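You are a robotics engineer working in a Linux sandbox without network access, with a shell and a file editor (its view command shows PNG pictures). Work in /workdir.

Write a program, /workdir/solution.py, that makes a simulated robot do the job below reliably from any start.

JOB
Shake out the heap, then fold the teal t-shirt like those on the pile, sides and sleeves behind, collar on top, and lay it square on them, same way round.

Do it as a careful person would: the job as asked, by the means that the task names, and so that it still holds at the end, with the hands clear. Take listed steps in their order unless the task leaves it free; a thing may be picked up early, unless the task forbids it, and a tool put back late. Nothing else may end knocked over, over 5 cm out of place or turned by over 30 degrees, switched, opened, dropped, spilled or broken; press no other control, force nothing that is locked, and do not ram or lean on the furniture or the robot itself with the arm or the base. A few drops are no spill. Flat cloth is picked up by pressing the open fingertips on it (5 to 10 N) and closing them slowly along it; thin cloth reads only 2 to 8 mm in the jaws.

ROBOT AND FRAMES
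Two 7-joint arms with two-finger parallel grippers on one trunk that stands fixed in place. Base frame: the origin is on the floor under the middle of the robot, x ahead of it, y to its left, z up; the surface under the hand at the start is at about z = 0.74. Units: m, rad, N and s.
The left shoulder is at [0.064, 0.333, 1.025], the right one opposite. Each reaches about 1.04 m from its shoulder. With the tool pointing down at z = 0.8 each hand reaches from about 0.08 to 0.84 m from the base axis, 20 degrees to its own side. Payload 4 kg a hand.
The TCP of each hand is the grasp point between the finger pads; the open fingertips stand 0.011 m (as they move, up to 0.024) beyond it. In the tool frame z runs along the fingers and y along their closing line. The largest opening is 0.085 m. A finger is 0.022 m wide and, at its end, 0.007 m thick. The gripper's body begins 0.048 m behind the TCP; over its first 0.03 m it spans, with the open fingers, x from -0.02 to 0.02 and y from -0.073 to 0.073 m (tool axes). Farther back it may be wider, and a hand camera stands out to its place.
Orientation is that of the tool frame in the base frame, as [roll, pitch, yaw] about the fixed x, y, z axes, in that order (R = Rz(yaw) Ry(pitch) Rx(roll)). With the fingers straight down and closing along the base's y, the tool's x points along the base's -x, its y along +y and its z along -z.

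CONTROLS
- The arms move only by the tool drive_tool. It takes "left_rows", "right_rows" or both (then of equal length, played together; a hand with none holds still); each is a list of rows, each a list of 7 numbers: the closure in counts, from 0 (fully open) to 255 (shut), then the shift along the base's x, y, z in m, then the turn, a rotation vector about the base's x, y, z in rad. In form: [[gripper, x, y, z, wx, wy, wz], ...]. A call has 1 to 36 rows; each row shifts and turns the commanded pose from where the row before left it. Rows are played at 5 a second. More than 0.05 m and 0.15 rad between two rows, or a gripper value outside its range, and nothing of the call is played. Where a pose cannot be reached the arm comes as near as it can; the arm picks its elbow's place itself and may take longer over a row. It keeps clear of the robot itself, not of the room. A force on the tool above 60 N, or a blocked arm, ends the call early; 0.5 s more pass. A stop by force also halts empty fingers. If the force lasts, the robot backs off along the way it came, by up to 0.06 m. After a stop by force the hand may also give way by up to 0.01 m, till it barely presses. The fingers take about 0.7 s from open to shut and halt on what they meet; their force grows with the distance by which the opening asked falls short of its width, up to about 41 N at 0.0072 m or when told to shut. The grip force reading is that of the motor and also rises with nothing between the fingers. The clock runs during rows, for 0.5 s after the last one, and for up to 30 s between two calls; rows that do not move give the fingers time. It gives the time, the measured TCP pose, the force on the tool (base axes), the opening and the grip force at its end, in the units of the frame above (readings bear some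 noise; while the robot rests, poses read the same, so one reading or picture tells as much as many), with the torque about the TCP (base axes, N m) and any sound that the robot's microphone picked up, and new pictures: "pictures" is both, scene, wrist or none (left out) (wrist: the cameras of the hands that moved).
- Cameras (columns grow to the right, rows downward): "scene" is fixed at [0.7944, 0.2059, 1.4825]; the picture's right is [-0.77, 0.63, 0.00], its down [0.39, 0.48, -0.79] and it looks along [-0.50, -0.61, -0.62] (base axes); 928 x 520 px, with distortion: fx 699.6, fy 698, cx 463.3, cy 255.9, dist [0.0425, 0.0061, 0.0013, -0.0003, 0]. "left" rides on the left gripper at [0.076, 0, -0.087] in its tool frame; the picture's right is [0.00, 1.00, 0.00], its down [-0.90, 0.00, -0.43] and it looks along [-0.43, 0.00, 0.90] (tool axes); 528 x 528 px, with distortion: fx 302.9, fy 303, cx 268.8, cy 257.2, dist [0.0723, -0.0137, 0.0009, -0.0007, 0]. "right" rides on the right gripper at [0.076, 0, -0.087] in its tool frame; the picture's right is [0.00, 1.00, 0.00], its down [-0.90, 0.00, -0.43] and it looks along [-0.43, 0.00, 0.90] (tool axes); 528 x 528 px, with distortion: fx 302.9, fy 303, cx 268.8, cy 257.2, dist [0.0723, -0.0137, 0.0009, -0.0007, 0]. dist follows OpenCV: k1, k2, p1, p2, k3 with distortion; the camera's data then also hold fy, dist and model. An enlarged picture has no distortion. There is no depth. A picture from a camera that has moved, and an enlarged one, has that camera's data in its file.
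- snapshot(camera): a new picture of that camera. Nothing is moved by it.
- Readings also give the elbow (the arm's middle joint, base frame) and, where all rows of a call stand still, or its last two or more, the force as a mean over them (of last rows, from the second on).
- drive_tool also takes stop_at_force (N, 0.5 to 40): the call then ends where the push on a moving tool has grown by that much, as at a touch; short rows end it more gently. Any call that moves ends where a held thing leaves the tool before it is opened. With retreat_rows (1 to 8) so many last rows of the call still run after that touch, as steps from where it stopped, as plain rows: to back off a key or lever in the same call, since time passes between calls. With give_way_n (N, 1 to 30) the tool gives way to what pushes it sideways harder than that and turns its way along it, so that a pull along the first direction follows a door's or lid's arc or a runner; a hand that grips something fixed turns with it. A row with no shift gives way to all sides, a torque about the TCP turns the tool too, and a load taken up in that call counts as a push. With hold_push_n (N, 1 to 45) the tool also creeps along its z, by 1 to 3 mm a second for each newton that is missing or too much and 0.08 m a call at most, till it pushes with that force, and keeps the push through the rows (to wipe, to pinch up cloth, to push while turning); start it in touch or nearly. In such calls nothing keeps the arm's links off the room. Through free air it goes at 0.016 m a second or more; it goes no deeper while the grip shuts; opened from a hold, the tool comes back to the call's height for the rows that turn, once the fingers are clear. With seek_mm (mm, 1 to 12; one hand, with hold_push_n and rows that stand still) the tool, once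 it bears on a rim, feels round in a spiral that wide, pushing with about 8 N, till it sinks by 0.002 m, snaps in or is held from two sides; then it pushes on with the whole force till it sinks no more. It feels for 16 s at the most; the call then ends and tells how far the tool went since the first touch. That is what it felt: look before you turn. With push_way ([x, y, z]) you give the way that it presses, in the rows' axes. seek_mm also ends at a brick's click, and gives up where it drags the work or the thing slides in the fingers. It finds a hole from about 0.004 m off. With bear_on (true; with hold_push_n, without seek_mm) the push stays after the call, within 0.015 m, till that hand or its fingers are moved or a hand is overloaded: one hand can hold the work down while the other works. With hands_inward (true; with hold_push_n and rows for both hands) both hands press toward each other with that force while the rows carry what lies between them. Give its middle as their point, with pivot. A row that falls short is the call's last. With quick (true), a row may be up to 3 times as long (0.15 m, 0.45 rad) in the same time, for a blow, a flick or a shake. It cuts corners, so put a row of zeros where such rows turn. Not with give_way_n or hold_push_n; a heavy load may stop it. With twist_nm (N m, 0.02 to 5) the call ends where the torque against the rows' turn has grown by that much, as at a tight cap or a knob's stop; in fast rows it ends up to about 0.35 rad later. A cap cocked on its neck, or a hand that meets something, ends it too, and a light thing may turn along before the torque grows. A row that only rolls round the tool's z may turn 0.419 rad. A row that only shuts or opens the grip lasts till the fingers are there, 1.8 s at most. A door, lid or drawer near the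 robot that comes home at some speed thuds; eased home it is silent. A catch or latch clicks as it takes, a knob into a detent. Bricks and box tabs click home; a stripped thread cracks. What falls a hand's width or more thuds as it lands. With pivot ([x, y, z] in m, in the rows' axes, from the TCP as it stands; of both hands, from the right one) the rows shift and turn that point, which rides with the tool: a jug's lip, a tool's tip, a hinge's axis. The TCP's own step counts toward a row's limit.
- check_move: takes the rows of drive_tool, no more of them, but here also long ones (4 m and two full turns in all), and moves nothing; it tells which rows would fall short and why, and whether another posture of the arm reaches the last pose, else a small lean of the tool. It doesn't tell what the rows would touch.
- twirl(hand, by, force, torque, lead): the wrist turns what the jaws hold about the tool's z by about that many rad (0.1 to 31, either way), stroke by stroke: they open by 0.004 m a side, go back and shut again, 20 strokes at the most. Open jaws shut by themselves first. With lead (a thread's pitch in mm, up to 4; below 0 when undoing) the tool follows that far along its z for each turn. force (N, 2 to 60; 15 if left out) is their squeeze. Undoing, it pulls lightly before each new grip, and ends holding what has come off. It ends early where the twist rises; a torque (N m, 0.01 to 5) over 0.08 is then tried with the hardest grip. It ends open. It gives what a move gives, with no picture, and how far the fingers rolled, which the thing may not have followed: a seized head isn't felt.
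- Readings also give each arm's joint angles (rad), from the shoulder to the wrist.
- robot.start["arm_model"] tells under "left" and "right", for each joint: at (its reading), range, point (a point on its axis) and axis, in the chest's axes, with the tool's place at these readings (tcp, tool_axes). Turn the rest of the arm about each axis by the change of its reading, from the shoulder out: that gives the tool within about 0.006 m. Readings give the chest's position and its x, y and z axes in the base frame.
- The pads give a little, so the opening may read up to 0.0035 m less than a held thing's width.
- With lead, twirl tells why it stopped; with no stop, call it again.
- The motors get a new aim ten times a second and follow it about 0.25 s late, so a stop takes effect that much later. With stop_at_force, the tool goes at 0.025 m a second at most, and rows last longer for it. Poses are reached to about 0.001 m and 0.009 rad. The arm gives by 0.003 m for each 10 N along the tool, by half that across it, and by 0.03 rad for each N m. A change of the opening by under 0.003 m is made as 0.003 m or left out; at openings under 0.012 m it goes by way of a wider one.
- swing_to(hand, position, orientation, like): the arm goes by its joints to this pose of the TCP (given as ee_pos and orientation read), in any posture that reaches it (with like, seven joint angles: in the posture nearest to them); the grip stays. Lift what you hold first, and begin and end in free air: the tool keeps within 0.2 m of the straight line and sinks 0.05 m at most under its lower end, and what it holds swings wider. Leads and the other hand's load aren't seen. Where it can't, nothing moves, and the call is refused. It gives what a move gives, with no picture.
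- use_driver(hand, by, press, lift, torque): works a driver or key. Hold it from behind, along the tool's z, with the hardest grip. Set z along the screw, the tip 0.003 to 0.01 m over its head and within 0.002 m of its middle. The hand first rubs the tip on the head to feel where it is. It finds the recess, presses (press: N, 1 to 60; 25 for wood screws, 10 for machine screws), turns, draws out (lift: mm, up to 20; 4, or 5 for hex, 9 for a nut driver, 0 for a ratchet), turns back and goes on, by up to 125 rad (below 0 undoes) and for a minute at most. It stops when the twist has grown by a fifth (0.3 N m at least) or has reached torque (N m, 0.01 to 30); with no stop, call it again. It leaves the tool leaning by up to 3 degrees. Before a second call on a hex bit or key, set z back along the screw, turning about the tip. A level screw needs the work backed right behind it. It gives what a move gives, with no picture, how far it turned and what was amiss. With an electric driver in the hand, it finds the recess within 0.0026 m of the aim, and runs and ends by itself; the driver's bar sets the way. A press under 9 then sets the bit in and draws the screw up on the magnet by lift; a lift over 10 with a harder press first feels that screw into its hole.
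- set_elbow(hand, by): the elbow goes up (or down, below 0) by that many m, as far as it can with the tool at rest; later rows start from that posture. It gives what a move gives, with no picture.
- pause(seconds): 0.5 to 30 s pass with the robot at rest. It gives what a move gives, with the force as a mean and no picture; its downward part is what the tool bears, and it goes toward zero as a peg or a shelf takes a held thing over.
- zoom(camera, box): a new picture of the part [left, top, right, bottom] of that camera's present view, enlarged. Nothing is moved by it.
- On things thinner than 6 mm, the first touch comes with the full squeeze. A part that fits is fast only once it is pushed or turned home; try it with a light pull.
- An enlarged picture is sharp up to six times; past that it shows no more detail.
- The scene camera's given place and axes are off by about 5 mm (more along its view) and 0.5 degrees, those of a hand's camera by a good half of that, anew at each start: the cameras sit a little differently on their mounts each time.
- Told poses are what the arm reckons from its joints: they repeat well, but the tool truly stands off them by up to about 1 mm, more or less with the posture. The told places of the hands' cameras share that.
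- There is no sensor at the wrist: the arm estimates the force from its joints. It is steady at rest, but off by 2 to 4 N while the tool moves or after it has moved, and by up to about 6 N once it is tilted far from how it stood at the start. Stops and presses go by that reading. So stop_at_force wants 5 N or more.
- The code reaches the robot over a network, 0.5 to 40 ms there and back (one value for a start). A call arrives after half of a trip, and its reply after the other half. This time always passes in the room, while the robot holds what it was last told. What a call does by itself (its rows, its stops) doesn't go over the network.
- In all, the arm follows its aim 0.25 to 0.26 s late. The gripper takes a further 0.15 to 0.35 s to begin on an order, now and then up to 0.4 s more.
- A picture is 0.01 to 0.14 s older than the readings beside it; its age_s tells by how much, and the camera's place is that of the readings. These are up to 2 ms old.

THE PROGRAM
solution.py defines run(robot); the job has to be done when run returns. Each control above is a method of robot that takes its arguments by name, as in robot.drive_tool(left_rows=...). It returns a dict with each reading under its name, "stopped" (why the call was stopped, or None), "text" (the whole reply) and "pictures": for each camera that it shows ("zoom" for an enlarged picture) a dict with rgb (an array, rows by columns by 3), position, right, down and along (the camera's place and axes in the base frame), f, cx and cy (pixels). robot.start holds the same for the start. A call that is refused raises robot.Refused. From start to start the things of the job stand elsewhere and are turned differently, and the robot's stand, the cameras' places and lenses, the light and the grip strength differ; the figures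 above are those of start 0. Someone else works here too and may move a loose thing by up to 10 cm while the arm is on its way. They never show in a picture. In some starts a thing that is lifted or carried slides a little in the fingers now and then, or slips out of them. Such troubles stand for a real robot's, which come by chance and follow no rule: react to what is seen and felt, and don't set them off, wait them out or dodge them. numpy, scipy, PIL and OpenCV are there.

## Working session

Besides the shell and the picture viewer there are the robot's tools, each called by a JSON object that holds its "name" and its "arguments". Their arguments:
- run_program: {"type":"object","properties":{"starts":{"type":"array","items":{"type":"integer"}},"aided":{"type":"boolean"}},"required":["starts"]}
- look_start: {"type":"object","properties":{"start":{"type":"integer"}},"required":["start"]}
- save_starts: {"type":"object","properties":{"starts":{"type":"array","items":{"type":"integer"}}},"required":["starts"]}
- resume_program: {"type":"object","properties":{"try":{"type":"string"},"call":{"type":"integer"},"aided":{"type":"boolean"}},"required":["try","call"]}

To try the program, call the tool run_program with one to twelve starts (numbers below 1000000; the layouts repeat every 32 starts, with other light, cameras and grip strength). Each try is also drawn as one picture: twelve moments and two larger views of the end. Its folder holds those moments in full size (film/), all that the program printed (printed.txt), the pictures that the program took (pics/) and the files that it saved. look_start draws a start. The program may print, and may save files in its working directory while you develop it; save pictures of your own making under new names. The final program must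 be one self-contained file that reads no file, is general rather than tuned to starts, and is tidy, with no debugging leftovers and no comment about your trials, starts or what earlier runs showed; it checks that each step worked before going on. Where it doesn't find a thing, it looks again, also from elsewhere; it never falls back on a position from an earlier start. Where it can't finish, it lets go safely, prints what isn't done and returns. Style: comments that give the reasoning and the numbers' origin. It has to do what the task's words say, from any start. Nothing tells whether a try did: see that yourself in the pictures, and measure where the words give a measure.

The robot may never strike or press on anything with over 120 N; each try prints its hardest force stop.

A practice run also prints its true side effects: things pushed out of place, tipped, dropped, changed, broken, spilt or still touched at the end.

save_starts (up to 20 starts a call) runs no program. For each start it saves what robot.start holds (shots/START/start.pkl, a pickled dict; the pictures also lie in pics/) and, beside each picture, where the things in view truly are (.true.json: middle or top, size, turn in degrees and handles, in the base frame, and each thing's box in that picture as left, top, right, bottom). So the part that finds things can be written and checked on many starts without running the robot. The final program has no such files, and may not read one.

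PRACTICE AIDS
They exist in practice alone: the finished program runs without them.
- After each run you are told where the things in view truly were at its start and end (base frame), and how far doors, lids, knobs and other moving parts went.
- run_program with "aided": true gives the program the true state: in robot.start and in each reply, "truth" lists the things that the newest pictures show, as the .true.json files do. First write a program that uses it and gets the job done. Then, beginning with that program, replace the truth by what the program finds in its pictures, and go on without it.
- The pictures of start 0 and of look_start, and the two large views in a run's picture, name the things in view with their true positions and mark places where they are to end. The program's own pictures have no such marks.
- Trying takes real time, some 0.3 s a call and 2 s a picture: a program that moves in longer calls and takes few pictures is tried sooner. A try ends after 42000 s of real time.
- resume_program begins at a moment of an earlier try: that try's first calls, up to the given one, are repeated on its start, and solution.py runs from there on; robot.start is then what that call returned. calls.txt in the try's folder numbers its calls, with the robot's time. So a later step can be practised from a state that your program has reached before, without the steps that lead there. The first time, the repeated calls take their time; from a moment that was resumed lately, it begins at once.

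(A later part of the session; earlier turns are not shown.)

```bash
cd /workdir/sim; cat fake.py; cat tryit.py; cat render.py; cat drytest.py; cat heap.py; ls ../tools
```

```text
from world import *
from kin import Arm
class Refused(Exception): pass
WALL=[-0.6,-0.703,-0.54,-0.537,-0.585,-0.6,-0.545,-0.535,-0.597,-0.5,-0.497,-0.49,-0.535,-0.497,-0.6,-0.587,-0.502,-0.492,-0.6,-0.49,-0.495,-0.603,-0.593,-0.49,-0.5,-0.487,-0.54,-0.5,-0.54,-0.5,-0.492,-0.482]
NEAR=[min((.195,.243,.295),key=lambda e:abs(e-x-.005)) for x in[.22,.19,.245,.19,.20,.22,.21,.24,.20,.20,.29,.19,.24,.235,.21,.20,.24,.22,.19,.22,.27,.19,.20,.2,.25,.2,.25,.2,.22,.265,.2,.2]]
def seg(a,b,r):
    n=max(2,int(np.linalg.norm(b-a)/.025)); return np.c_[np.linspace(a,b,n),np.full(n,r)]
def spheres(A,q,w):
    p,R,P,_=A.fk(q,True); t=lambda *v:p+R@v
    L={'upper':seg(P[1],P[3],.05),'fore':seg(P[3],P[5],.045),'wrist':seg(P[5],t(0,0,-.1),.043),
       'cam':np.array([[*t(.082,0,-.1),.03],[*t(.058,.03,-.155),.02],[*t(.058,-.03,-.155),.02]]),
       'hand':np.array([[*t(0,g*(.031+w*.26),-.063),.02] for g in(-1,1)]),'tip':np.array([[*t(0,g*(w/2+.003),tipz(w)-.008-k),.008] for g in(-1,1) for k in(0,.025)])}
    L['base']=seg(P[1]*[1,1,0]+[0,0,.76],P[1],.05); return L
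class Fake:
    Refused=Refused
    def __init__(s,n,cloth=True,out='.',seed=0,slip=0,state=None,**k):
        st=pickle.load(open(f'/workdir/shots/{n%32}/start.pkl','rb')); s.rng=np.random.default_rng(seed+n); s.out=out; s.cloth=cloth; s.slip=slip
        T=[t for c in('left','right','scene') for t in json.load(open(f'/workdir/shots/{n%32}/pics/000_{c}.true.json'))['things']]
        f=[t for t in T if t['name'].startswith('folded') and t['centre'][2]>.77]; pile=(*f[0]['centre'][:2],np.radians(f[0]['yaw']+90)) if f else(NEAR[n%32]+.23,WALL[n%32]+.76,.05)
        s.w=w=World(WALL[n%32],NEAR[n%32],pile,**k); s.A={h:Arm(st,h) for h in w.H}; s.q={h:np.array(state[h+'_joint angles']) if state else s.A[h].at.copy() for h in w.H}; s.n=0; s.warn=[]; s.worst={}; s.k=0
        s.cam={}; s.cmd={}; s.F={h:0. for h in w.H}; s.lag={}; s.gq={h:[] for h in w.H}
        for h,H in w.H.items():
            H.p,H.R=s.A[h].fk(s.q[h]); s.cmd[h]=(H.p.copy(),H.R.copy()); s.lag[h]=[s.cmd[h]]*2; c=st['pictures'][h]; p0,R0=s.A[h].fk(s.A[h].at)
            s.cam[h]=(dict(c,rgb=None),R0.T@(c['position']-p0),{a:R0.T@c[a] for a in('right','down','along')},s.rng.normal(0,.0017,3),Rot.from_rotvec(s.rng.normal(0,.003,3)).as_matrix())
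        s.scene=dict(st['pictures']['scene'],rgb=None); w.arms=s.arm_boxes; s.heap=[t for t in T if t['name']=='teal t-shirt'][0]['centre']
        s.st0=st
    def begin(s,X=None):
        if X is not None: c=s.w.c; c.X[:,:3]=X; c.Ve[:]=0; c.m=-1
        s.start=dict(s.reply(['left','right','scene']),arm_model=s.st0['arm_model']); return s
    def arm_boxes(s):
        L=[]
        for h,A in s.A.items():
            p,R,P,_=A.fk(s.q[h],True)
            for a,b in((P[1]*[1,1,0]+[0,0,.74],P[1]),(P[1],P[3]),(P[3],P[5]),(P[5],p-.145*R[:,2])):
                z=(b-a)/np.linalg.norm(b-a); x=np.cross(z,[.1,.9,.2]); x/=np.linalg.norm(x); L.append(((a+b)/2,np.stack([x,np.cross(z,x),z],1),[.035,.035,np.linalg.norm(b-a)/2],(235,235,235)))
        return L
    def picture(s,n):
        if n=='scene': c=dict(s.scene); c['rgb']=render.draw(c,928,520,s.w,s.w.boxes())
        else:
            c,p,ax,dp,dR=s.cam[n]; H=s.w.H[n]; c=dict(c,position=H.p+H.R@p,**{a:H.R@v for a,v in ax.items()})
            c['rgb']=render.draw(dict(c,position=H.p+H.R@(p+dp),**{a:H.R@dR@v for a,v in ax.items()}),528,528,s.w,s.w.boxes())
        return c
    def reply(s,pics=(),stop=None):
        r={'time':round(s.w.t,1),'text':'','stopped':stop,'chest position':[0,0,1.0247],'chest axes':np.eye(3).tolist(),'pictures':{n:s.picture(n) for n in pics}}
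        for h,H in s.w.H.items():
            r.update({h+'_ee_pos':H.p.round(4).tolist(),h+'_orientation':Rot.from_matrix(H.R).as_euler('xyz').tolist(),h+'_joint angles':s.q[h].round(3).tolist(),
                      h+'_width':(H.read if H.shut else round(H.w,4)),h+'_contact_force':[0,0,round(s.F[h],1)],h+'_elbow':s.A[h].fk(s.q[h],True)[2][3].tolist()})
        if getattr(s,'aided',0): r['truth']=[dict(name='teal t-shirt',own_corners=[s.w.at(*p).round(3).tolist() for p in((-.23,0),(.23,0),(.347,.47),(-.347,.47))],neck=s.w.at(0,.606).round(3).tolist(),lies_open=0,top_z=0,centre=s.w.c.X[:,:3].mean(0).tolist())]
        return r
    def note(s,t):
        k,_,v=t.partition('='); v=float(v.split()[0]) if v else 0; big=any(w in k for w in('step','reach','long')); s.worst=getattr(s,'worst',{})
        if k not in s.worst or (v>s.worst[k][0])==big: s.worst[k]=(v,s.n)
        t=f'call {s.n}: {t}'
        if not any(x.split('=')[0]==t.split('=')[0] for x in s.warn): s.warn.append(t); open(s.out+'/warn.txt','a').write(t+'\n')
    def check(s):
        w=s.w; S={h:spheres(s.A[h],s.q[h],w.H[h].w) for h in s.A}
        for h,L in S.items():
            if s.q[h][1]<-0.35 and s.n>3: s.note(f'{h} q2 ={s.q[h][1]:.2f}')
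            e=L['upper'][-1,1]-w.wall
            if e<.115: s.note(f'{h} elbow wall ={e:.3f}')
            for k,b in L.items():
                if k=='base': continue
                sup=np.array([w.support(x) for x in b])
                for nm,d,lim in(('wall',b[:,1]-w.wall,.012),('back',w.back-b[:,0],.012),('table',b[:,2]-sup+(k=='tip'),.003),('pole',np.hypot(b[:,0]-.05,b[:,1])-.025,.02)):
                    if (d-b[:,3]).min()<lim: s.note(f'{h} {k} {nm} ={(d-b[:,3]).min():.3f}')
        for k,a in S['left'].items():
            for j,b in S['right'].items():
                d=(np.linalg.norm(a[:,None,:3]-b[:,:3],axis=2)-a[:,3:]-b[:,3]).min()
                if d<.025: s.note(f'left {k} right {j} ={d:.3f}')
    def solve(s,h,p,R):
        q,e=s.A[h].ik(p,R,s.q[h]); dq=abs(q-s.q[h]).max(); s.q[h]=q
        if dq>.45: s.note(f'{h} joint step ={dq:.2f}')
        if e>.002: s.note(f'{h} unreachable ={e:.3f} at {p.round(2)}'); return s.A[h].fk(q)
        return p,R
    def run(s,T,to,limit=60,push=None):
        w=s.w; N=max(1,round(T/.01)); A=dict(s.cmd); rv={h:Rot.from_matrix(t[1]@A[h][1].T).as_rotvec() for h,t in to.items()}
        for k in range(1,N+1):
            P={}
            for h,H in w.H.items():
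                if h in to: s.cmd[h]=(A[h][0]+(to[h][0]-A[h][0])*k/N,Rot.from_rotvec(rv[h]*k/N).as_matrix()@A[h][1] if abs(rv[h]).max()>1e-9 else A[h][1])
                x=s.cmd[h]
                for j in(0,1): y=s.lag[h][j]; x=s.lag[h][j]=(y[0]+(x[0]-y[0])*.12,y[1]+(x[1]-y[1])*.12)
                u,_,v=np.linalg.svd(x[1]); p,R=x[0].copy(),u@v; tips=[p+R@[0,g*H.w/2,tipz(H.w)] for g in(-1,1)]
                pen=max(w.support(t)+.002-t[2]+.011*abs(R[2,0]) for t in tips); s.F[h]=max(pen,0)*3300; p[2]+=max(pen,0); P[h]=(p,R)
                if push and h in push[0] and (H.aim>=H.w or s.F[h]>push[1]):
                    d=np.array([0,0,np.clip((s.F[h]-push[1])*.002,-.016,.03)*.01]); A[h]=(A[h][0]+d,A[h][1]); s.cmd[h]=(s.cmd[h][0]+d,s.cmd[h][1]); s.lag[h]=[(a+d,b) for a,b in s.lag[h]]; s.crept[h]=s.crept[h]+d
                    if h in to: to[h]=(to[h][0]+d,to[h][1])
                while s.gq[h] and s.gq[h][0][0]<=w.t: H.aim=s.gq[h].pop(0)[1]
            if s.cloth: w.tick(P)
            else:
                w.t+=.01
                for h,H in w.H.items(): H.p,H.R=P[h]; H.w+=np.clip(H.aim-H.w,-.001,.001); H.shut=H.w<.001; H.read=.0048
            if limit<20 and len(to)==2 and all(len(H.held) for H in w.H.values()):
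                a,b=(H.held for H in w.H.values()); X=w.c.X[:,:3]; U=w.c.U
                if (np.linalg.norm(X[a][:,None]-X[b],axis=2)/np.linalg.norm(U[a][:,None]-U[b],axis=2).clip(.05)).max()>1.025: s.F['left']=99
            if max(s.F.values())>limit:
                for h,H in w.H.items(): s.cmd[h]=(H.p-[0,0,min(s.F[h],4)/3300],H.R); s.lag[h]=[s.cmd[h]]*2
                return True
    def done(s,pics,stop=None):
        if s.cloth and getattr(s,'filming',0): s.w.shot('side' if max(H.p[2]*(len(H.held)>0) for H in s.w.H.values())>1.0 else 'top',f'#{s.n}')
        return s.reply(pics,stop)
    def drive_tool(s,left_rows=None,right_rows=None,pictures='none',quick=False,stop_at_force=None,hold_push_n=None,push_way=None):
        s.n+=1; rows={h:np.array(r,float) for h,r in(('left',left_rows),('right',right_rows)) if r is not None}; m=3 if quick else 1; n=len(next(iter(rows.values()))); stop=None; w=s.w
        for r in rows.values():
            if len(r)!=n or not 1<=n<=36 or np.linalg.norm(r[:,1:4],axis=1).max()>.05*m or np.linalg.norm(r[:,4:],axis=1).max()>.42*m or r[:,0].min()<0 or r[:,0].max()>255 or not np.isfinite(r).all(): raise ValueError('bad rows')
        push=hold_push_n and(list(rows),hold_push_n); aim={h:s.cmd[h] for h in rows}; s.crept={h:np.zeros(3) for h in rows}; t0=w.t; had={h:len(H.held) for h,H in w.H.items()}
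        for i in range(n):
            to={}; T=.2
            for h,r in rows.items():
                aim[h]=(aim[h][0]+r[i,1:4],Rot.from_rotvec(r[i,4:]).as_matrix()@aim[h][1]); to[h]=s.solve(h,aim[h][0]+s.crept[h],aim[h][1]); g=.085*(1-r[i,0]/255); H=w.H[h]
                last=s.gq[h][-1][1] if s.gq[h] else H.aim
                if abs(g-last)>1e-4:
                    s.gq[h].append((w.t+.25,g))
                    if not any(x[i,1:].any() for x in rows.values()): T=max(T,.45+abs(g-H.w)/.1)
                if stop_at_force: T=max(T,np.linalg.norm(r[i,1:4])/.025)
            s.check()
            if s.run(T,to,stop_at_force or 60,push):
                stop='the force on the tool changed by as much as was asked' if stop_at_force else 'the force on the tool passed its limit at 60 N'
                if not stop_at_force: s.note('60 N stop')
                break
            for h,H in w.H.items():
                if len(H.held) and H.p[2]>.85 and s.rng.random()<s.slip: H.held=H.held[:0]; H.read=0.; stop=f'stopped in row {i} ({h} hand): the held thing left the tool'; s.note('slip')
            if stop: break
        s.run(.5,{},push=push)
        for h in rows: s.q[h]=s.A[h].ik(*s.cmd[h],s.q[h])[0]
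        if w.t-t0>3.1 and s.n>3: s.note(f'long call ={w.t-t0:.1f}')
        return s.done({'none':[],'scene':['scene'],'wrist':list(rows),'both':list(rows)+['scene']}[pictures],stop)
    def swing_to(s,hand,position,orientation,like=None):
        s.n+=1; q0=s.q[hand]; q,e=s.A[hand].ik(np.array(position),Rot.from_euler('xyz',orientation).as_matrix(),q0 if like is None else like,200)
        if e>.003: s.note('swing refused'); raise Refused('no posture')
        for k in range(1,13): s.q[hand]=q0+(q-q0)*k/12; s.check(); s.run(.2,{hand:s.A[hand].fk(s.q[hand])})
        s.run(.5,{}); return s.done([])
    def pause(s,seconds): s.n+=1; s.run(seconds,{}); return s.done([])
    def snapshot(s,camera): s.n+=1; return s.reply([camera])
if __name__=='__main__':
    for run,n in(('008_start11',11),('008_start24',24),('007_start20',20)):
        f=Fake(n,False,'/tmp'); L=pickle.load(open(f'/workdir/runs/{run}/log.pkl','rb'))
        for i,(name,k,r) in enumerate(L):
            k=dict(k); k.pop('pictures',0); getattr(f,name)(**k)
            print(i+1,*[f"{np.round(r[h+'_joint angles'],2)[[0,1,2,4]]} {f.q[h][[0,1,2,4]].round(2)} |" for h in f.q],r['time'])
            for h in f.q: f.q[h]=np.array(r[h+'_joint angles']); f.cmd[h]=f.A[h].fk(f.q[h]); f.lag[h]=[f.cmd[h]]*2
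        print(*f.warn,sep='\n')
# usage: tryit.py [key=value ...] starts...
import sys; sys.path.insert(0,'/workdir')
from fake import *
import fold, traceback, io, contextlib, time
from multiprocessing import Pool
O=dict(mu=.6,mus=.45,c=.024,layers=1,slip=0,seed=0,init='loose',steps=5,size=200,per=7); O.update({k:(v if k=='init' else eval(v)) for k,v in(a.split('=') for a in sys.argv[1:] if '=' in a)})
for k in O:
    if k.isupper(): setattr(fold,k,O[k])
def held(w): return ' '.join(f"{n[0]}{w.c.U[H.held].mean(0).round(2)}±{w.c.U[H.held].std(0).max():.2f}" for n,H in w.H.items() if len(H.held))
def job(n):
    out=f'/tmp/fake{n}'; os.makedirs(out,exist_ok=True); open(out+'/warn.txt','w'); L=O['layers']
    f=Fake(n,True,out,O['seed'],O['slip'],c=O['c'],mu=O['mu'],mus=O['mus'],layers=L,h=.0115 if L==1 else .013); w=f.w; rng=np.random.default_rng(n+O['seed'])
    if O['init']=='heap': f.begin(np.load(f'/workdir/sim/heap{L}_{(n+O["seed"])%(6 if L==1 else 2)}.npy')@rz(rng.uniform(0,6)).T+[f.heap[0],max(f.heap[1],w.wall+.2),0])
    elif O['init']=='loose': w.place(.6,w.wall+.36,rng.uniform(-.2,.2),rng.choice([-1,1])); w.c.X[:,1]=np.maximum(w.c.X[:,1],w.wall+.003); w.go(1.); f.begin()
    else: w.place(max(.26,w.pile[0]-.17)+.27,max(w.wall,w.pile[1]-.7)+.345,-np.radians(77),1 if O['init']=='up' else -1); w.go(1.); f.begin()
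    buf=open(out+'/log.txt','w+',1); fold.MOST_STEPS=O['steps']
    class J(fold.Job): pass
    def wrap(name,kind):
        def g(self,*a,**k):
            n0=f.n
            try: return getattr(fold.Job,name)(self,*a,**k)
            finally: print(f'  {name} calls {n0+1}-{f.n} t={w.t:.0f} cpu={time.process_time():.0f} {held(w)}'); w.shot(kind,f'{n} {name}')
        setattr(J,name,g)
    for name,kind in dict(grasp='side',trail='top',lay='top',take_sleeve='top',fold_across='top',fold_onto_pile='top').items(): wrap(name,kind)
    if O['init']=='loose':
        def grasp(self):
            J.grasp=fold.Job.grasp; self.arms.pinch({'right':self.arms.facing('right',w.at(rng.uniform(-.08,.08),.48)[:2],.74)},.06)
        J.grasp=grasp
    f.filming=len(sys.argv)>1 and O.get('film',0)
    with contextlib.redirect_stdout(buf):
        os.chdir(out); open('log.txt','a'); import logbot; logbot.log=lambda *a:print(*a,file=open(out+'/calls.txt','a')); open(out+'/calls.txt','w')
        try: J(logbot.Logged(f,1e9,False)).run()
        except Exception: traceback.print_exc(file=buf)
    X=(w.c.X[:,:3]-[*w.pile[:2],.783])@rz(w.pile[2]); w.shot('top',str(n))
    print(f'== {n} W{w.wall:.2f} pile {w.pile.round(2)} t={w.t:.0f} box',X.min(0).round(3),X.max(0).round(3)); buf.seek(0); print(buf.read()+'; '.join(x[5:] for x in f.warn if 'left q2' not in x),flush=True)
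    pickle.dump(w.film,open(out+'/film.pkl','wb')); return w.film
if __name__=='__main__':
    with Pool(2) as p: R=p.map(job,[int(a) for a in sys.argv[1:] if '=' not in a],1)
    z=O['size']; sheet([cv2.resize(i,(z,z),interpolation=cv2.INTER_AREA) for r in R for i in r+[0*r[0]]*(-len(r)%O['per'])],per=O['per'])
import numpy as np, cv2
from jit import *
from cloth import v4
@jit
def raster(P:V,A:V,T:I,nt:int,Z:D,Out:V,Id:I,w:int,h:int,id0:int):
    for t in range(nt):
        ia=T[3*t]; ib=T[3*t+1]; ic=T[3*t+2]; a=P[ia]; b=P[ib]; c=P[ic]; lo=min(a,b,c); hi=max(a,b,c)
        if lo.z<=0: continue
        d=cross(b-a,c-a).z
        if abs(d)<1e-9: continue
        for y in range(max(int(lo.y)+1,0),min(int(hi.y)+1,h)):
            for x in range(max(int(lo.x)+1,0),min(int(hi.x)+1,w)):
                p=vec(x,y,0); wa=cross(b-p,c-p).z/d; wb=cross(c-p,a-p).z/d; wc=1-wa-wb
                if min(wa,wb,wc)<-1e-6: continue
                wa*=a.z; wb*=b.z; wc*=c.z; z=wa+wb+wc; k=y*w+x
                if z>Z[k]:
                    Z[k]=z; Out[k]=(A[ia]*wa+A[ib]*wb+A[ic]*wc)/z; Id[k]=id0
                    if d>0: Id[k]=id0+1
TEAL=np.array([52,112,122.])
def texture(front):
    im=np.zeros((700,800,3),np.uint8); im[:]=TEAL; px=lambda u,v:(int(400+u*1000),int(660-v*1000)); top=.622
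    cv2.ellipse(im,px(0,top),(72,88 if front else 28),0,0,180,tuple(TEAL*.8),7)
    if front:
        cv2.rectangle(im,px(-.067,top-.185),px(.067,top-.322),(240,185,35),-1)
        for u in(-.062,.062):
            for v in(.228,.283): cv2.rectangle(im,px(u-.019,top-v+.015),px(u+.019,top-v-.015),(225,225,225),-1)
        cv2.rectangle(im,px(-.018,top-.245),px(.018,top-.265),(50,50,50),-1); cv2.putText(im,'MAKE IT',px(-.066,top-.355),0,1.05,(225,225,225),4)
    return im
TEX=[texture(1),texture(0)]
CUBE=np.array([[x,y,z] for x in(-1,1) for y in(-1,1) for z in(-1,1)],float)
FACES=[(0,1,3,2),(4,6,7,5),(0,4,5,1),(2,3,7,6),(0,2,6,4),(1,5,7,3)]
QT=np.array([[0,1,2],[0,2,3]],np.int32); _rays={}
def draw(cam,w,h,world,boxes,real=True):
    R=np.stack([cam['right'],cam['down'],cam['along']]); o=np.array(cam['position']); f,fy,cx,cy=cam['f'],cam.get('fy',cam['f']),cam['cx'],cam['cy']
    u,v=np.meshgrid(np.arange(w),np.arange(h)); ray=np.stack([(u-cx)/f,(v-cy)/fy,np.ones_like(u)],-1)@R
    with np.errstate(all='ignore'):
        t=np.stack([(0.74-o[2])/ray[...,2],(world.wall-o[1])/ray[...,1],(world.back-o[0])/ray[...,0]],-1); t[~(t>0)]=50
    if not real: t[...,1:]=50
    k=t.argmin(-1); t=t.min(-1); P=o+ray*t[...,None]; img=np.array([[200,190,172],[196,196,188],[190,190,184.]])[k]
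    img[(k==0)&(P[...,0]<world.near)]=70; img[(k==0)&((P[...,1]<world.wall)|(P[...,0]>world.back))]=130
    if not real: img[(k==0)&((P[...,0]%0.1<0.002)|(P[...,1]%0.1<0.002))]*=0.85
    Z=np.ascontiguousarray(1/t); Out=np.zeros((h,w,4)); Id=np.zeros((h,w),np.int32); L=np.array([-.2,.25,.95])
    def put(X,A,T,i):
        c=(X-o)@R.T; z=np.where(c[:,2]>0.02,1/np.maximum(c[:,2],0.02),-1)
        raster(v4(np.c_[c[:,0]*z*f+cx,c[:,1]*z*fy+cy,z]),v4(A),np.ascontiguousarray(T),len(T),Z,Out,Id,w,h,i)
    for c,Rb,half,col in boxes:
        X=c+(CUBE*half)@Rb.T
        for j,q in enumerate(FACES): put(X[list(q)],np.tile(np.array(col,float)*(.6+.4*abs(Rb[:,j//2]@L)),(4,1)),QT,1)
    for X,U,T,tl in world.meshes():
        N=np.zeros_like(X); n=np.cross(X[T[:,1]]-X[T[:,0]],X[T[:,2]]-X[T[:,0]])
        for j in range(3): np.add.at(N,T[:,j],n)
        N/=np.linalg.norm(N,axis=1)[:,None]+1e-12; A=np.c_[U,.55+.48*abs(N@L)]
        put(X,A,T[tl>0],3)
        if (tl<0).any(): put(X,A,T[tl<0],5)
    m=(Id==1)|(Id==2); img[m]=Out[m,:3]
    for tex,m in zip(TEX,(Id==3,Id>3)):
        a=Out[m]; img[m]=tex[np.clip(660-a[:,1]*1000,0,699).astype(int),np.clip(400+a[:,0]*1000,0,799).astype(int)]*a[:,2:3]
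    D=(1/Z).astype(np.float32); ao=np.zeros_like(D)
    for r in(2,5,9):
        for dx,dy in((r,0),(-r,0),(0,r),(0,-r)): ao+=np.clip(np.minimum(D-np.roll(D,(dy,dx),(0,1)),0.02)+np.minimum(D-np.roll(D,(-dy,-dx),(0,1)),0.02)*(abs(D-np.roll(D,(-dy,-dx),(0,1)))<0.02),0,0.012)
    img*=(1-3.5*ao)[...,None]; img=np.clip(img,0,255).astype(np.uint8)
    if real:
        key=(w,f,cx)
        if key not in _rays:
            K=np.array([[f,0,cx],[0,fy,cy],[0,0,1]]); _rays[key]=cv2.undistortPoints(np.stack([u,v],-1).reshape(-1,1,2).astype(np.float32),K,cam['dist'],P=K).reshape(h,w,2)
        img=cv2.remap(img,_rays[key],None,cv2.INTER_LINEAR,borderMode=cv2.BORDER_REPLICATE)
        img=np.clip(cv2.GaussianBlur(img,(0,0),0.7)+np.random.normal(0,2,img.shape),0,255).astype(np.uint8)
    return img
def lookat(p,t,f,w,h,up=(0,0,1)):
    a=np.array(t,float)-p; a/=np.linalg.norm(a); r=np.cross(a,up); r/=np.linalg.norm(r)
    return dict(position=np.array(p,float),right=r,down=np.cross(a,r),along=a,f=f,cx=w/2,cy=h/2)
import sys; sys.path.insert(0,'/workdir')
from fake import *
import dry, fold, logbot, os
from multiprocessing import Pool
def job(n):
    out=f'/tmp/dry{n}'; os.makedirs(out,exist_ok=True); os.chdir(out); open('log.txt','w'); f=Fake(n,False,out); f.picture=lambda n:dict(rgb=np.ones((8,8,3)),position=np.ones(3),cx=1,cy=1,f=1); f.begin()
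    def survey(j):
        j.arms.unpark(j.lookouts()); p=f.w.pile; j.pile=np.r_[p[:2]-.06*fold.heading(np.degrees(p[2])),np.degrees(p[2])]; j.wall=f.w.wall; j.right=max(j.wall,j.pile[1]-.7); j.near=max(.26,j.pile[0]-.17)
    R=logbot.Logged(f,1e9,False); dry.dry(R,0,survey=survey)
    W={i+1:x[3].split('<dry')[0].split('<')[-1] for i,x in enumerate(R.L)}
    print(n,f.w.wall,f.w.pile.round(2),'; '.join(f'{k}{v[0]}({v[1]} {W[v[1]]})' for k,v in f.worst.items()),[l for l in open('log.txt') if l.startswith('S')],flush=True)
with Pool(2) as p: p.map(job,[int(a) for a in sys.argv[1:]] or range(32),1)
# heaps for the fake robot: held at the upper back, lowered onto one spot
from world import *
from multiprocessing import Pool
def job(a):
    seed,layers=a; rng=np.random.default_rng(seed); w=World(wall=-3,pile=(.43,2,0),c=.024,layers=layers,h=.0115 if layers==1 else .013); w.c.hi[0]=9; w.place(.6,-.3,rng.uniform(0,6),-1)
    uv=(rng.uniform(-.1,.1),rng.uniform(.42,.52)); h=w.H['right']; h.p=w.at(*uv)+[0,0,.02]; h.R=down(0); w.attach('right',np.where(np.linalg.norm(w.c.U-uv,axis=1)<.016)[0])
    w.go(right=np.array([.6,-.3,1.4]),v=.5); w.go(1.)
    for k,z in enumerate(np.linspace(1.3,.86,8)): w.go(right=np.array([.6+.025*np.cos(k*1.7),-.3+.025*np.sin(k*1.7),z]))
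    w.free('right'); w.go(1.); X=w.c.X[:,:3].copy(); X[:,:2]-=(X[:,:2].max(0)+X[:,:2].min(0))/2; np.save(f'/workdir/sim/heap{layers}_{seed}.npy',X); print(a,X.min(0).round(2),X.max(0).round(2)); w.wall=-.7; w.shot('side'); return w.film
with Pool(2) as p: sheet(sum(p.map(job,[(k,1) for k in range(6)]+[(0,2),(1,2)],1),[]),per=4)
film.py
geo.py
kin.py
lg.py
own.py
pf.py
q.py
replay.py
sheet.py
sheet0.py
short.sh
tipsheet.py
tops.py
trails.py
tt.py
vt.py
```

```bash
cd /workdir/tools; cat own.py; cat film.py; cat tops.py; cat tipsheet.py; cat trails.py; cat replay.py
```

```text
# usage: own.py per scale run:call:x:y:angle[:z] ... : view in the garment's axes with a 5 cm grid and the outline
from replay import *
per,k=int(sys.argv[1]),float(sys.argv[2]); ims=[]
for a in sys.argv[3:]:
    name,calls,*p=a.split(':'); R=Run(name); p=list(map(float,p)); pose=np.array(p[:3]); z=p[3] if len(p)>3 else .744
    g=np.stack(np.meshgrid(np.arange(.3,-.46,-1/k),np.arange(.4,-.4,-1/k),indexing='ij'),-1); W=np.dstack([fold.placed(pose,g),np.full(g.shape[:2],z)])
    im=None
    for n in map(int,calls.split(',')):
        ph=R.photo(n); u,v=fold.project(ph.picture,W); x=cv2.remap(np.clip(ph.rgb*1.2,0,255).astype(np.uint8)[...,::-1].copy(),u,v,cv2.INTER_CUBIC); ok=cv2.remap(ph.clear,u,v,0)>0
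        if im is None: im=x
        else: im[ok]=x[ok]
    P=lambda q:(int(round((.4-q[1])*k)),int(round((.3-q[0])*k)))
    for x in np.arange(-.45,.3,.05):
        for y in np.arange(-.35,.4,.05): cv2.circle(im,P((x,y)),1 if abs(x)>.01 and abs(y)>.01 else 2,(0,0,0),-1)
    cv2.polylines(im,[np.array([P(q) for q in fold.SHIRT])],True,(0,0,255),1); T=R.truth(n)
    if T:
        C=fold.own(pose,np.array(T['own_corners']+[T['neck']])[:,:2]); print(a,C.round(3).tolist())
        for q in C: cv2.circle(im,P(q),3,(255,0,255),-1)
    cv2.putText(im,a[4:20],(3,14),0,.5,(0,0,255),1); ims.append(im)
sheet(ims,per)
# usage: film.py height width run:calls ...   calls like 12,15s,16l,17r (default camera: what exists, scene first)
import sys,cv2,numpy as np,os,pickle,glob
from pf import index
H=int(sys.argv[1]); W=int(sys.argv[2]); ims=[]
for a in sys.argv[3:]:
    run,calls=a.split(':'); d='/workdir/runs/'+run
    for c in calls.split(','):
        cam={'s':'scene','l':'left','r':'right'}.get(c[-1]); n=int(c.rstrip('slr'))
        f=[index(d)[n,x]+'.png' for x in ([cam] if cam else('scene','left','right','zoom')) if (n,x) in index(d)]
        if not f: continue
        im=cv2.imread(f[0]); im=cv2.resize(im,(int(im.shape[1]*H/im.shape[0]),H),interpolation=cv2.INTER_AREA)
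        cv2.putText(im,run.split('start')[-1]+':'+c,(3,14),0,0.5,(0,0,255),1); ims.append(im)
rows=[[]]
for im in ims:
    if sum(i.shape[1] for i in rows[-1])+im.shape[1]>W and rows[-1]: rows.append([])
    rows[-1].append(im)
rows=[np.hstack(r) for r in rows]; w=max(r.shape[1] for r in rows)
if os.path.exists('/workdir/v/a.png'): os.remove('/workdir/v/a.png')
cv2.imwrite('/workdir/v/a.png',np.vstack([np.pad(r,((0,0),(0,w-r.shape[1]),(0,0))) for r in rows]))
# usage: tops.py looks|tips|both scale per run[:from-to]... : top views with true corners (red hem, blue sleeve, white neck) and next pinch points (green)
from replay import *
mode,scale,per=sys.argv[1],float(sys.argv[2]),int(sys.argv[3]); ims=[]
for a in sys.argv[4:]:
    name,_,rg=a.partition(':'); lo,hi=map(int,(rg or '6-999').split('-')); R=Run(name); todo=[]
    if mode!='tips': todo+=[(n,[n,n+1]) for n in R.looks()]
    if mode!='looks': todo+=[(i,[i]) for i,x in enumerate(R.L,1) if x[0]=='snapshot' and 'take_photos' not in x[3] and 'grasp' not in x[3] and not(i<len(R.L) and R.L[i][0]=='snapshot')]
    for n,ns in sorted(todo):
        if not lo<=n<=hi: continue
        im=image(fold.TopView([R.photo(i) for i in ns],.745)); T=R.truth(ns[-1])
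        if T and 'own_corners' in T:
            for p,c in zip(T['own_corners']+[T['neck']],[(0,0,255)]*2+[(255,0,0)]*2+[(255,255,255)]): cv2.circle(im,px(p),4,c,-1 if p[2]<.82 else 1)
        for x in R.L[ns[-1]:ns[-1]+4]:
            if x[3].startswith('still<pinch') and x[2]:
                for h in fold.HANDS:
                    if h+'_rows' in x[1]:
                        p=np.array(x[2][h+'_ee_pos']); y=fold.Rotation.from_euler('xyz',x[2][h+'_orientation']).as_matrix(); p=p+.022*y[:,2]; w=x[2][h+'_width']/2
                        cv2.line(im,px(p-w*y[:,1]),px(p+w*y[:,1]),(0,255,0),2)
                break
        im=im[30:380,70:570]; im=cv2.resize(im,None,fx=scale,fy=scale,interpolation=cv2.INTER_AREA)
        w=[x for x in R.L[n-1][3].split('<') if x.startswith(('take_h','take_s','look','fold','surv'))]
        cv2.putText(im,f'{R.n}:{n} {w[0] if w else ""}',(3,14),0,.5,(0,0,255),1); ims.append(im)
sheet(ims,per)
# usage: tipsheet.py per size run:calls ... : wrist photos with true corners and next pinch
from replay import *
per,size=int(sys.argv[1]),int(sys.argv[2]); ims=[]
for a in sys.argv[3:]:
    name,calls=a.split(':'); R=Run(name)
    for n in map(int,calls.split(',')):
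        while R.L[n-1][0]!='snapshot': n-=1
        pic=R.photo(n).picture; im=pic['rgb'][...,::-1].copy(); T=R.truth(n); im=cv2.resize(im,None,fx=2,fy=2,interpolation=cv2.INTER_CUBIC); im=np.clip(im*1.3,0,255).astype(np.uint8)
        P=lambda p:tuple(int(2*x[0]) for x in fold.project(pic,np.array([p],float))); c0=(528,300)
        for p,c,t in zip(T['own_corners']+[T['neck']],[(0,0,255)]*2+[(255,0,0)]*2+[(255,255,255)],['H0','H1','S0','S1','N']):
            if p[2]<1: cv2.circle(im,P(p),4,c,-1); cv2.putText(im,t,P(p),0,.6,c,1)
        for x in R.L[n:n+4]:
            if x[3].startswith('still<pinch') and x[2]:
                for h in fold.HANDS:
                    if h+'_rows' in x[1]:
                        p=np.array(x[2][h+'_ee_pos']); y=fold.Rotation.from_euler('xyz',x[2][h+'_orientation']).as_matrix(); p=p+.022*y[:,2]; w=x[2][h+'_width']/2
                        cv2.line(im,P(p-w*y[:,1]),P(p+w*y[:,1]),(0,255,0),1); c0=P(p)
                break
        im=cv2.getRectSubPix(im,(300,300),(c0[0],c0[1]-50)); im=cv2.resize(im,(size,size),interpolation=cv2.INTER_AREA)
        cv2.putText(im,f'{R.n}:{n}',(3,14),0,.5,(0,0,255),1); ims.append(im)
sheet(ims,per)
import sys,pickle,numpy as np,glob
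from scipy.spatial.transform import Rotation as Rot
N=['H0','H1','S0','S1','N']
def tip(r,h): return np.array(r[h+'_ee_pos'])+Rot.from_euler('xyz',r[h+'_orientation']).apply([0,0,.022])
def tr(r):
    for t in r.get('truth',[]):
        if t['name']=='teal t-shirt' and 'own_corners' in t: return np.array(t['own_corners']+[t['neck']])
for d in sorted(glob.glob('/workdir/runs/'+sys.argv[1]+'_*')):
    L=pickle.load(open(d+'/log.pkl','rb')); print('==',d[-11:]); T=None; hang=''
    for i,(n,k,r,w) in enumerate(L,1):
        if not r: continue
        if tr(r) is not None: T=tr(r); age=i
        if 'shake<trail' in w and tr(r) is not None:
            h=[h for h in('left','right') if h+'_rows' in k][0]; p=tip(r,h); D=np.linalg.norm(T-p,axis=1)
            hang=f"{h[0]} holds {N[D.argmin()]}~{D.min():.3f} w{r[h+'_width']*1000:.1f} drops "+' '.join(f'{a}:{x:.2f}' for a,x in zip(N,p[2]-T[:,2]))
        if n=='drive_tool' and w.startswith('shut<pinch') and 'take_extreme' in w and not(i<len(L) and L[i][3].startswith('shut')):
            h=[h for h in('left','right') if h+'_rows' in k][0]; o='left' if h=='right' else 'right'; p=tip(r,h); D=np.linalg.norm(T-p,axis=1); j=D.argsort()
            print(f" #{i} {hang} | {w.split('<')[4][:6]} {h[0]} takes {N[j[0]]}~{D[j[0]]:.3f} {N[j[1]]}~{D[j[1]]:.3f} w{r[h+'_width']*1000:.1f} behind {np.linalg.norm((p-tip(r,o))[:2]):.3f}",'' if age>=i-1 else f'(old {i-age})'); hang=''
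import sys,pickle,json,glob,cv2,numpy as np,os
sys.path.insert(0,'/workdir')
import fold
from pf import index
def picture(d,n,cam):
    f=index(d)[n,cam]; j=json.load(open(f+'.json')); j['rgb']=cv2.imread(f+'.png')[...,::-1].copy()
    for k in('position','right','down','along'): j[k]=np.array(j[k])
    if 'f' not in j: j['f']=j['fx']
    return j
class Run:
    def __init__(s,name):
        s.d='/workdir/runs/'+name; s.L=pickle.load(open(s.d+'/log.pkl','rb')); s.n=int(name.split('start')[-1].split('_')[0]); s.name=name
        s.st=pickle.load(open(f'/workdir/shots/{s.n%32}/start.pkl','rb'))
    def arms(s,n):
        class R: start=s.st
        A=fold.Arms(R)
        for x in s.L[:n]:
            if x[2]: A.state.update(x[2])
        return A
    def photo(s,n):
        cam=s.L[n-1][1]['camera']; return s.arms(n).photo(cam,picture(s.d,n,cam))
    def truth(s,n):
        for x in s.L[:n][::-1]:
            for t in (x[2] or {}).get('truth',[]):
                if t['name']=='teal t-shirt': return t
    def looks(s): return [i for i,x in enumerate(s.L[:-1],1) if 'take_photos' in x[3] and x[1].get('camera')=='left']
def px(p): return (int((fold.ORIGIN[1]+599*fold.CELL-p[1])/fold.CELL),int((fold.ORIGIN[0]+399*fold.CELL-p[0])/fold.CELL))
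def image(view):
    im=np.clip(view.rgb,0,255).astype(np.uint8)[...,::-1]*view.known[...,None]; return np.ascontiguousarray(im[::-1,::-1])
def sheet(ims,per):
    ims=ims+[0*ims[0]]*(-len(ims)%per)
    if os.path.exists('/workdir/v/a.png'): os.remove('/workdir/v/a.png')
    cv2.imwrite('/workdir/v/a.png',np.vstack([np.hstack(ims[i:i+per]) for i in range(0,len(ims),per)]))
```

```bash
cd /workdir/tools; python trails.py 013 | cut -c1-200
```

```text
== /013_start0
 #19 r holds N~0.098 w6.9 drops H0:0.44 H1:0.56 S0:0.40 S1:0.18 N:0.08 | trail l takes H1~0.025 H0~0.129 w6.3 behind 0.320 
 #31 l holds H1~0.029 w5.1 drops H0:0.18 H1:0.03 S0:0.53 S1:0.61 N:0.63 | trail r takes N~0.031 S0~0.043 w6.0 behind 0.213 
 #42 r holds N~0.032 w4.8 drops H0:0.60 H1:0.61 S0:0.31 S1:0.23 N:0.02 | trail l takes H1~0.055 H0~0.099 w5.1 behind 0.207 
 #53 l holds H1~0.176 w4.8 drops H0:0.21 H1:0.17 S0:0.60 S1:0.62 N:0.61 | trail r takes N~0.068 S0~0.080 w6.9 behind 0.302 
 #65 r holds S1~0.123 w6.0 drops H0:0.53 H1:0.69 S0:0.47 S1:0.12 N:0.11 | trail l takes H1~0.020 H0~0.040 w4.5 behind 0.181 
 #89 r holds H0~0.173 w2.4 drops H0:0.17 H1:0.48 S0:0.64 S1:0.33 N:0.48 | trail l takes S0~0.012 H1~0.122 w5.7 behind 0.408 
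== /013_start1
 #19 r holds N~0.092 w7.6 drops H0:0.43 H1:0.38 S0:0.30 S1:0.15 N:0.07 | trail l takes H0~0.043 H1~0.100 w3.6 behind 0.183 
 #30 l holds H0~0.057 w3.6 drops H0:0.05 H1:0.33 S0:0.64 S1:0.50 N:0.58 | trail r takes S0~0.084 N~0.111 w6.4 behind 0.283 
 #41 r holds S0~0.088 w6.0 drops H0:0.62 H1:0.51 S0:0.07 S1:0.38 N:0.13 | trail l takes H0~0.008 H1~0.153 w4.0 behind 0.251 
 #52 l holds H0~0.008 w4.0 drops H0:0.01 H1:0.35 S0:0.70 S1:0.54 N:0.63 | trail r takes S0~0.045 N~0.084 w6.0 behind 0.322 
 #64 r holds S0~0.036 w5.2 drops H0:0.63 H1:0.49 S0:0.01 S1:0.44 N:0.13 | trail l takes H0~0.031 S1~0.188 w4.8 behind 0.208 
 #88 r holds H0~0.210 w4.8 drops H0:0.20 H1:0.30 S0:0.51 S1:0.33 N:0.40 | trail l takes S0~0.017 N~0.082 w3.6 behind 0.245 
== 013_start10
 #19 r holds N~0.085 w9.1 drops H0:0.43 H1:0.54 S0:0.41 S1:0.18 N:0.07 | trail l takes H1~0.024 H0~0.118 w8.0 behind 0.299 
 #30 l holds H1~0.042 w4.8 drops H0:0.34 H1:0.03 S0:0.58 S1:0.72 N:0.70 | trail r takes S1~0.042 S0~0.100 w6.4 behind 0.372 
 #44  | take_s r takes S0~0.022 H0~0.188 w5.1 behind 0.503 
== 013_start11
 #19 r holds N~0.095 w7.9 drops H0:0.44 H1:0.56 S0:0.40 S1:0.17 N:0.08 | trail l takes H1~0.028 H0~0.105 w8.4 behind 0.269 
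 #30 l holds H0~0.104 w7.2 drops H0:0.09 H1:0.23 S0:0.62 S1:0.53 N:0.60 | trail r takes S0~0.034 N~0.067 w8.4 behind 0.262 
 #41 r holds S0~0.037 w7.2 drops H0:0.72 H1:0.50 S0:0.03 S1:0.59 N:0.23 | trail l takes H0~0.037 H1~0.099 w6.5 behind 0.272 
 #52 l holds H0~0.039 w4.3 drops H0:0.03 H1:0.38 S0:0.73 S1:0.52 N:0.65 | trail r takes S0~0.022 N~0.122 w4.3 behind 0.304 
 #63 r holds S0~0.022 w4.0 drops H0:0.74 H1:0.50 S0:0.01 S1:0.65 N:0.31 | trail l takes H0~0.037 S1~0.162 w3.6 behind 0.354 
 #77  | take_s r takes S1~0.026 H1~0.202 w4.0 behind 0.478 
== 013_start16
 #19 r holds N~0.092 w7.9 drops H0:0.44 H1:0.55 S0:0.41 S1:0.19 N:0.07 | trail l takes H1~0.028 H0~0.127 w4.3 behind 0.318 
 #30 l holds H1~0.093 w4.1 drops H0:0.27 H1:0.08 S0:0.55 S1:0.65 N:0.62 | trail r takes S1~0.011 S0~0.063 w5.5 behind 0.288 
 #42 r holds S1~0.011 w5.3 drops H0:0.50 H1:0.72 S0:0.67 S1:0.01 N:0.34 | trail l takes H1~0.024 S0~0.025 w3.1 behind 0.271 
 #53 l holds H1~0.026 w3.1 drops H0:0.44 H1:0.02 S0:0.55 S1:0.77 N:0.70 | trail r takes N~0.037 S1~0.177 w6.0 behind 0.427 
 #68  | take_s r takes H0~0.011 S0~0.255 w1.7 behind 0.440 
 #88  | grasp r takes H1~0.084 H0~0.357 w4.8 behind 0.333 
== 013_start18
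 #19 r holds N~0.091 w6.8 drops H0:0.45 H1:0.55 S0:0.41 S1:0.18 N:0.07 | trail l takes H1~0.008 H0~0.146 w4.4 behind 0.311 
 #30 l holds H1~0.008 w4.4 drops H0:0.41 H1:0.01 S0:0.54 S1:0.74 N:0.67 | trail r takes S1~0.107 N~0.130 w4.0 behind 0.402 
 #44  | take_s r takes S0~0.020 H0~0.139 w5.2 behind 0.498 
== 013_start19
 #19 r holds N~0.088 w7.2 drops H0:0.44 H1:0.55 S0:0.40 S1:0.18 N:0.07 | trail l takes H1~0.022 H0~0.144 w6.4 behind 0.322 
 #30 l holds H1~0.022 w4.8 drops H0:0.22 H1:0.01 S0:0.52 S1:0.64 N:0.66 | trail r takes S1~0.024 S0~0.133 w4.8 behind 0.317 
 #41 r holds S1~0.024 w4.8 drops H0:0.48 H1:0.71 S0:0.63 S1:0.01 N:0.29 | trail l takes H1~0.012 S0~0.110 w4.4 behind 0.299 
 #52 l holds H1~0.026 w4.0 drops H0:0.43 H1:0.03 S0:0.56 S1:0.77 N:0.69 | trail r takes N~0.021 S1~0.110 w6.8 behind 0.395 
 #70  | take_s r takes N~0.029 S1~0.233 w8.0 behind 0.705 
 #80 r holds N~0.029 w7.6 drops H0:0.57 H1:0.65 S0:0.35 S1:0.18 N:-0.02 | trail l takes H1~0.028 H0~0.086 w7.2 behind 0.221 
== /013_start2
 #19 r holds N~0.091 w8.4 drops H0:0.42 H1:0.54 S0:0.41 S1:0.18 N:0.07 | trail l takes H1~0.032 H0~0.078 w6.1 behind 0.282 
 #30 l holds H1~0.028 w5.7 drops H0:0.05 H1:0.01 S0:0.56 S1:0.58 N:0.62 | trail r takes S1~0.013 N~0.041 w7.6 behind 0.222 
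 #41 r holds S1~0.016 w6.8 drops H0:0.51 H1:0.66 S0:0.28 S1:-0.01 N:0.04 | trail l takes H1~0.026 H0~0.251 w6.1 behind 0.254 
 #52 l holds H1~0.026 w4.6 drops H0:0.41 H1:0.01 S0:0.52 S1:0.74 N:0.68 | trail r takes N~0.105 S0~0.124 w6.1 behind 0.330 
 #63 r holds N~0.108 w4.9 drops H0:0.57 H1:0.68 S0:0.45 S1:0.14 N:0.10 | trail l takes H1~0.025 H0~0.119 w4.9 behind 0.259 
 #87 r holds H1~0.119 w4.9 drops H0:0.31 H1:0.12 S0:0.42 S1:0.59 N:0.52 | trail l takes S1~0.005 S0~0.156 w4.9 behind 0.345 
== 013_start20
 #19 r holds N~0.079 w8.5 drops H0:0.42 H1:0.53 S0:0.41 S1:0.18 N:0.07 | trail l takes H1~0.032 H0~0.126 w9.2 behind 0.276 
 #61 r holds H1~0.121 w4.9 drops H0:0.13 H1:0.11 S0:0.44 S1:0.49 N:0.54 | trail l takes N~0.030 S0~0.079 w5.9 behind 0.315 
 #72 l holds N~0.029 w5.2 drops H0:0.58 H1:0.65 S0:0.35 S1:0.20 N:0.02 | trail r takes H1~0.009 H0~0.126 w4.0 behind 0.284 
 #83 r holds H1~0.047 w3.6 drops H0:0.29 H1:0.04 S0:0.48 S1:0.67 N:0.61 | trail l takes S1~0.015 N~0.089 w4.0 behind 0.242 
 #94 l holds S1~0.014 w4.0 drops H0:0.52 H1:0.75 S0:0.67 S1:0.00 N:0.34 | trail r takes H1~0.028 S0~0.092 w2.9 behind 0.342 
== 013_start27
 #19 r holds N~0.087 w6.1 drops H0:0.46 H1:0.56 S0:0.39 S1:0.18 N:0.07 | trail l takes H1~0.028 H0~0.114 w6.3 behind 0.329 
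 #30 l holds H1~0.037 w5.3 drops H0:0.21 H1:0.02 S0:0.50 S1:0.60 N:0.59 | trail r takes S1~0.037 N~0.095 w4.8 behind 0.246 
 #41 r holds S1~0.035 w4.4 drops H0:0.48 H1:0.72 S0:0.65 S1:0.03 N:0.32 | trail l takes H1~0.019 S0~0.074 w6.7 behind 0.293 
 #52 l holds H1~0.029 w6.1 drops H0:0.20 H1:0.02 S0:0.54 S1:0.64 N:0.64 | trail r takes N~0.014 S0~0.094 w7.6 behind 0.290 
 #64 r holds N~0.014 w7.1 drops H0:0.61 H1:0.55 S0:0.20 S1:0.33 N:-0.01 | trail l takes H0~0.016 H1~0.069 w3.6 behind 0.188 
 #89  | grasp r takes H1~0.018 H0~0.062 w6.3 behind 0.398 
== 013_start29
 #19 r holds N~0.078 w6.7 drops H0:0.45 H1:0.57 S0:0.40 S1:0.18 N:0.06 | trail l takes H1~0.032 H0~0.091 w6.7 behind 0.307 
 #30 l holds H1~0.133 w4.5 drops H0:0.24 H1:0.11 S0:0.59 S1:0.63 N:0.63 | trail r takes S1~0.033 N~0.099 w6.7 behind 0.267 
 #42 r holds S1~0.033 w6.1 drops H0:0.51 H1:0.73 S0:0.66 S1:0.03 N:0.31 | trail l takes H1~0.024 S0~0.149 w3.8 behind 0.352 
 #57  | take_s r takes S0~0.018 H0~0.251 w4.5 behind 0.512 
== 013_start31
 #19 r holds N~0.084 w6.7 drops H0:0.45 H1:0.56 S0:0.41 S1:0.18 N:0.07 | trail l takes H1~0.034 H0~0.117 w7.6 behind 0.309 
 #31 l holds H1~0.046 w5.9 drops H0:0.24 H1:0.05 S0:0.54 S1:0.64 N:0.62 | trail r takes S1~0.030 N~0.065 w4.3 behind 0.246 
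 #42 r holds S1~0.029 w4.3 drops H0:0.45 H1:0.69 S0:0.28 S1:0.03 N:0.05 | trail l takes H1~0.035 H0~0.231 w5.7 behind 0.210 
 #53 l holds H1~0.036 w5.7 drops H0:0.40 H1:0.03 S0:0.48 S1:0.73 N:0.63 | trail r takes S1~0.030 N~0.151 w3.5 behind 0.325 
 #64 r holds S1~0.030 w3.5 drops H0:0.50 H1:0.73 S0:0.65 S1:0.02 N:0.32 | trail l takes H1~0.030 S0~0.172 w4.1 behind 0.295 
 #88 r holds H1~0.081 w8.9 drops H0:0.20 H1:0.03 S0:0.38 S1:0.55 N:0.52 | trail l takes S1~0.019 N~0.044 w5.7 behind 0.308 
 #99 l holds S1~0.038 w5.1 drops H0:0.59 H1:0.66 S0:0.38 S1:0.03 N:0.01 | trail r takes H1~0.010 H0~0.150 w7.6 behind 0.313 
```

```bash
cd /workdir/tools; python tops.py both 0.75 4 013_start10 013_start18 013_start29 && echo ok
```

```text
ok
```

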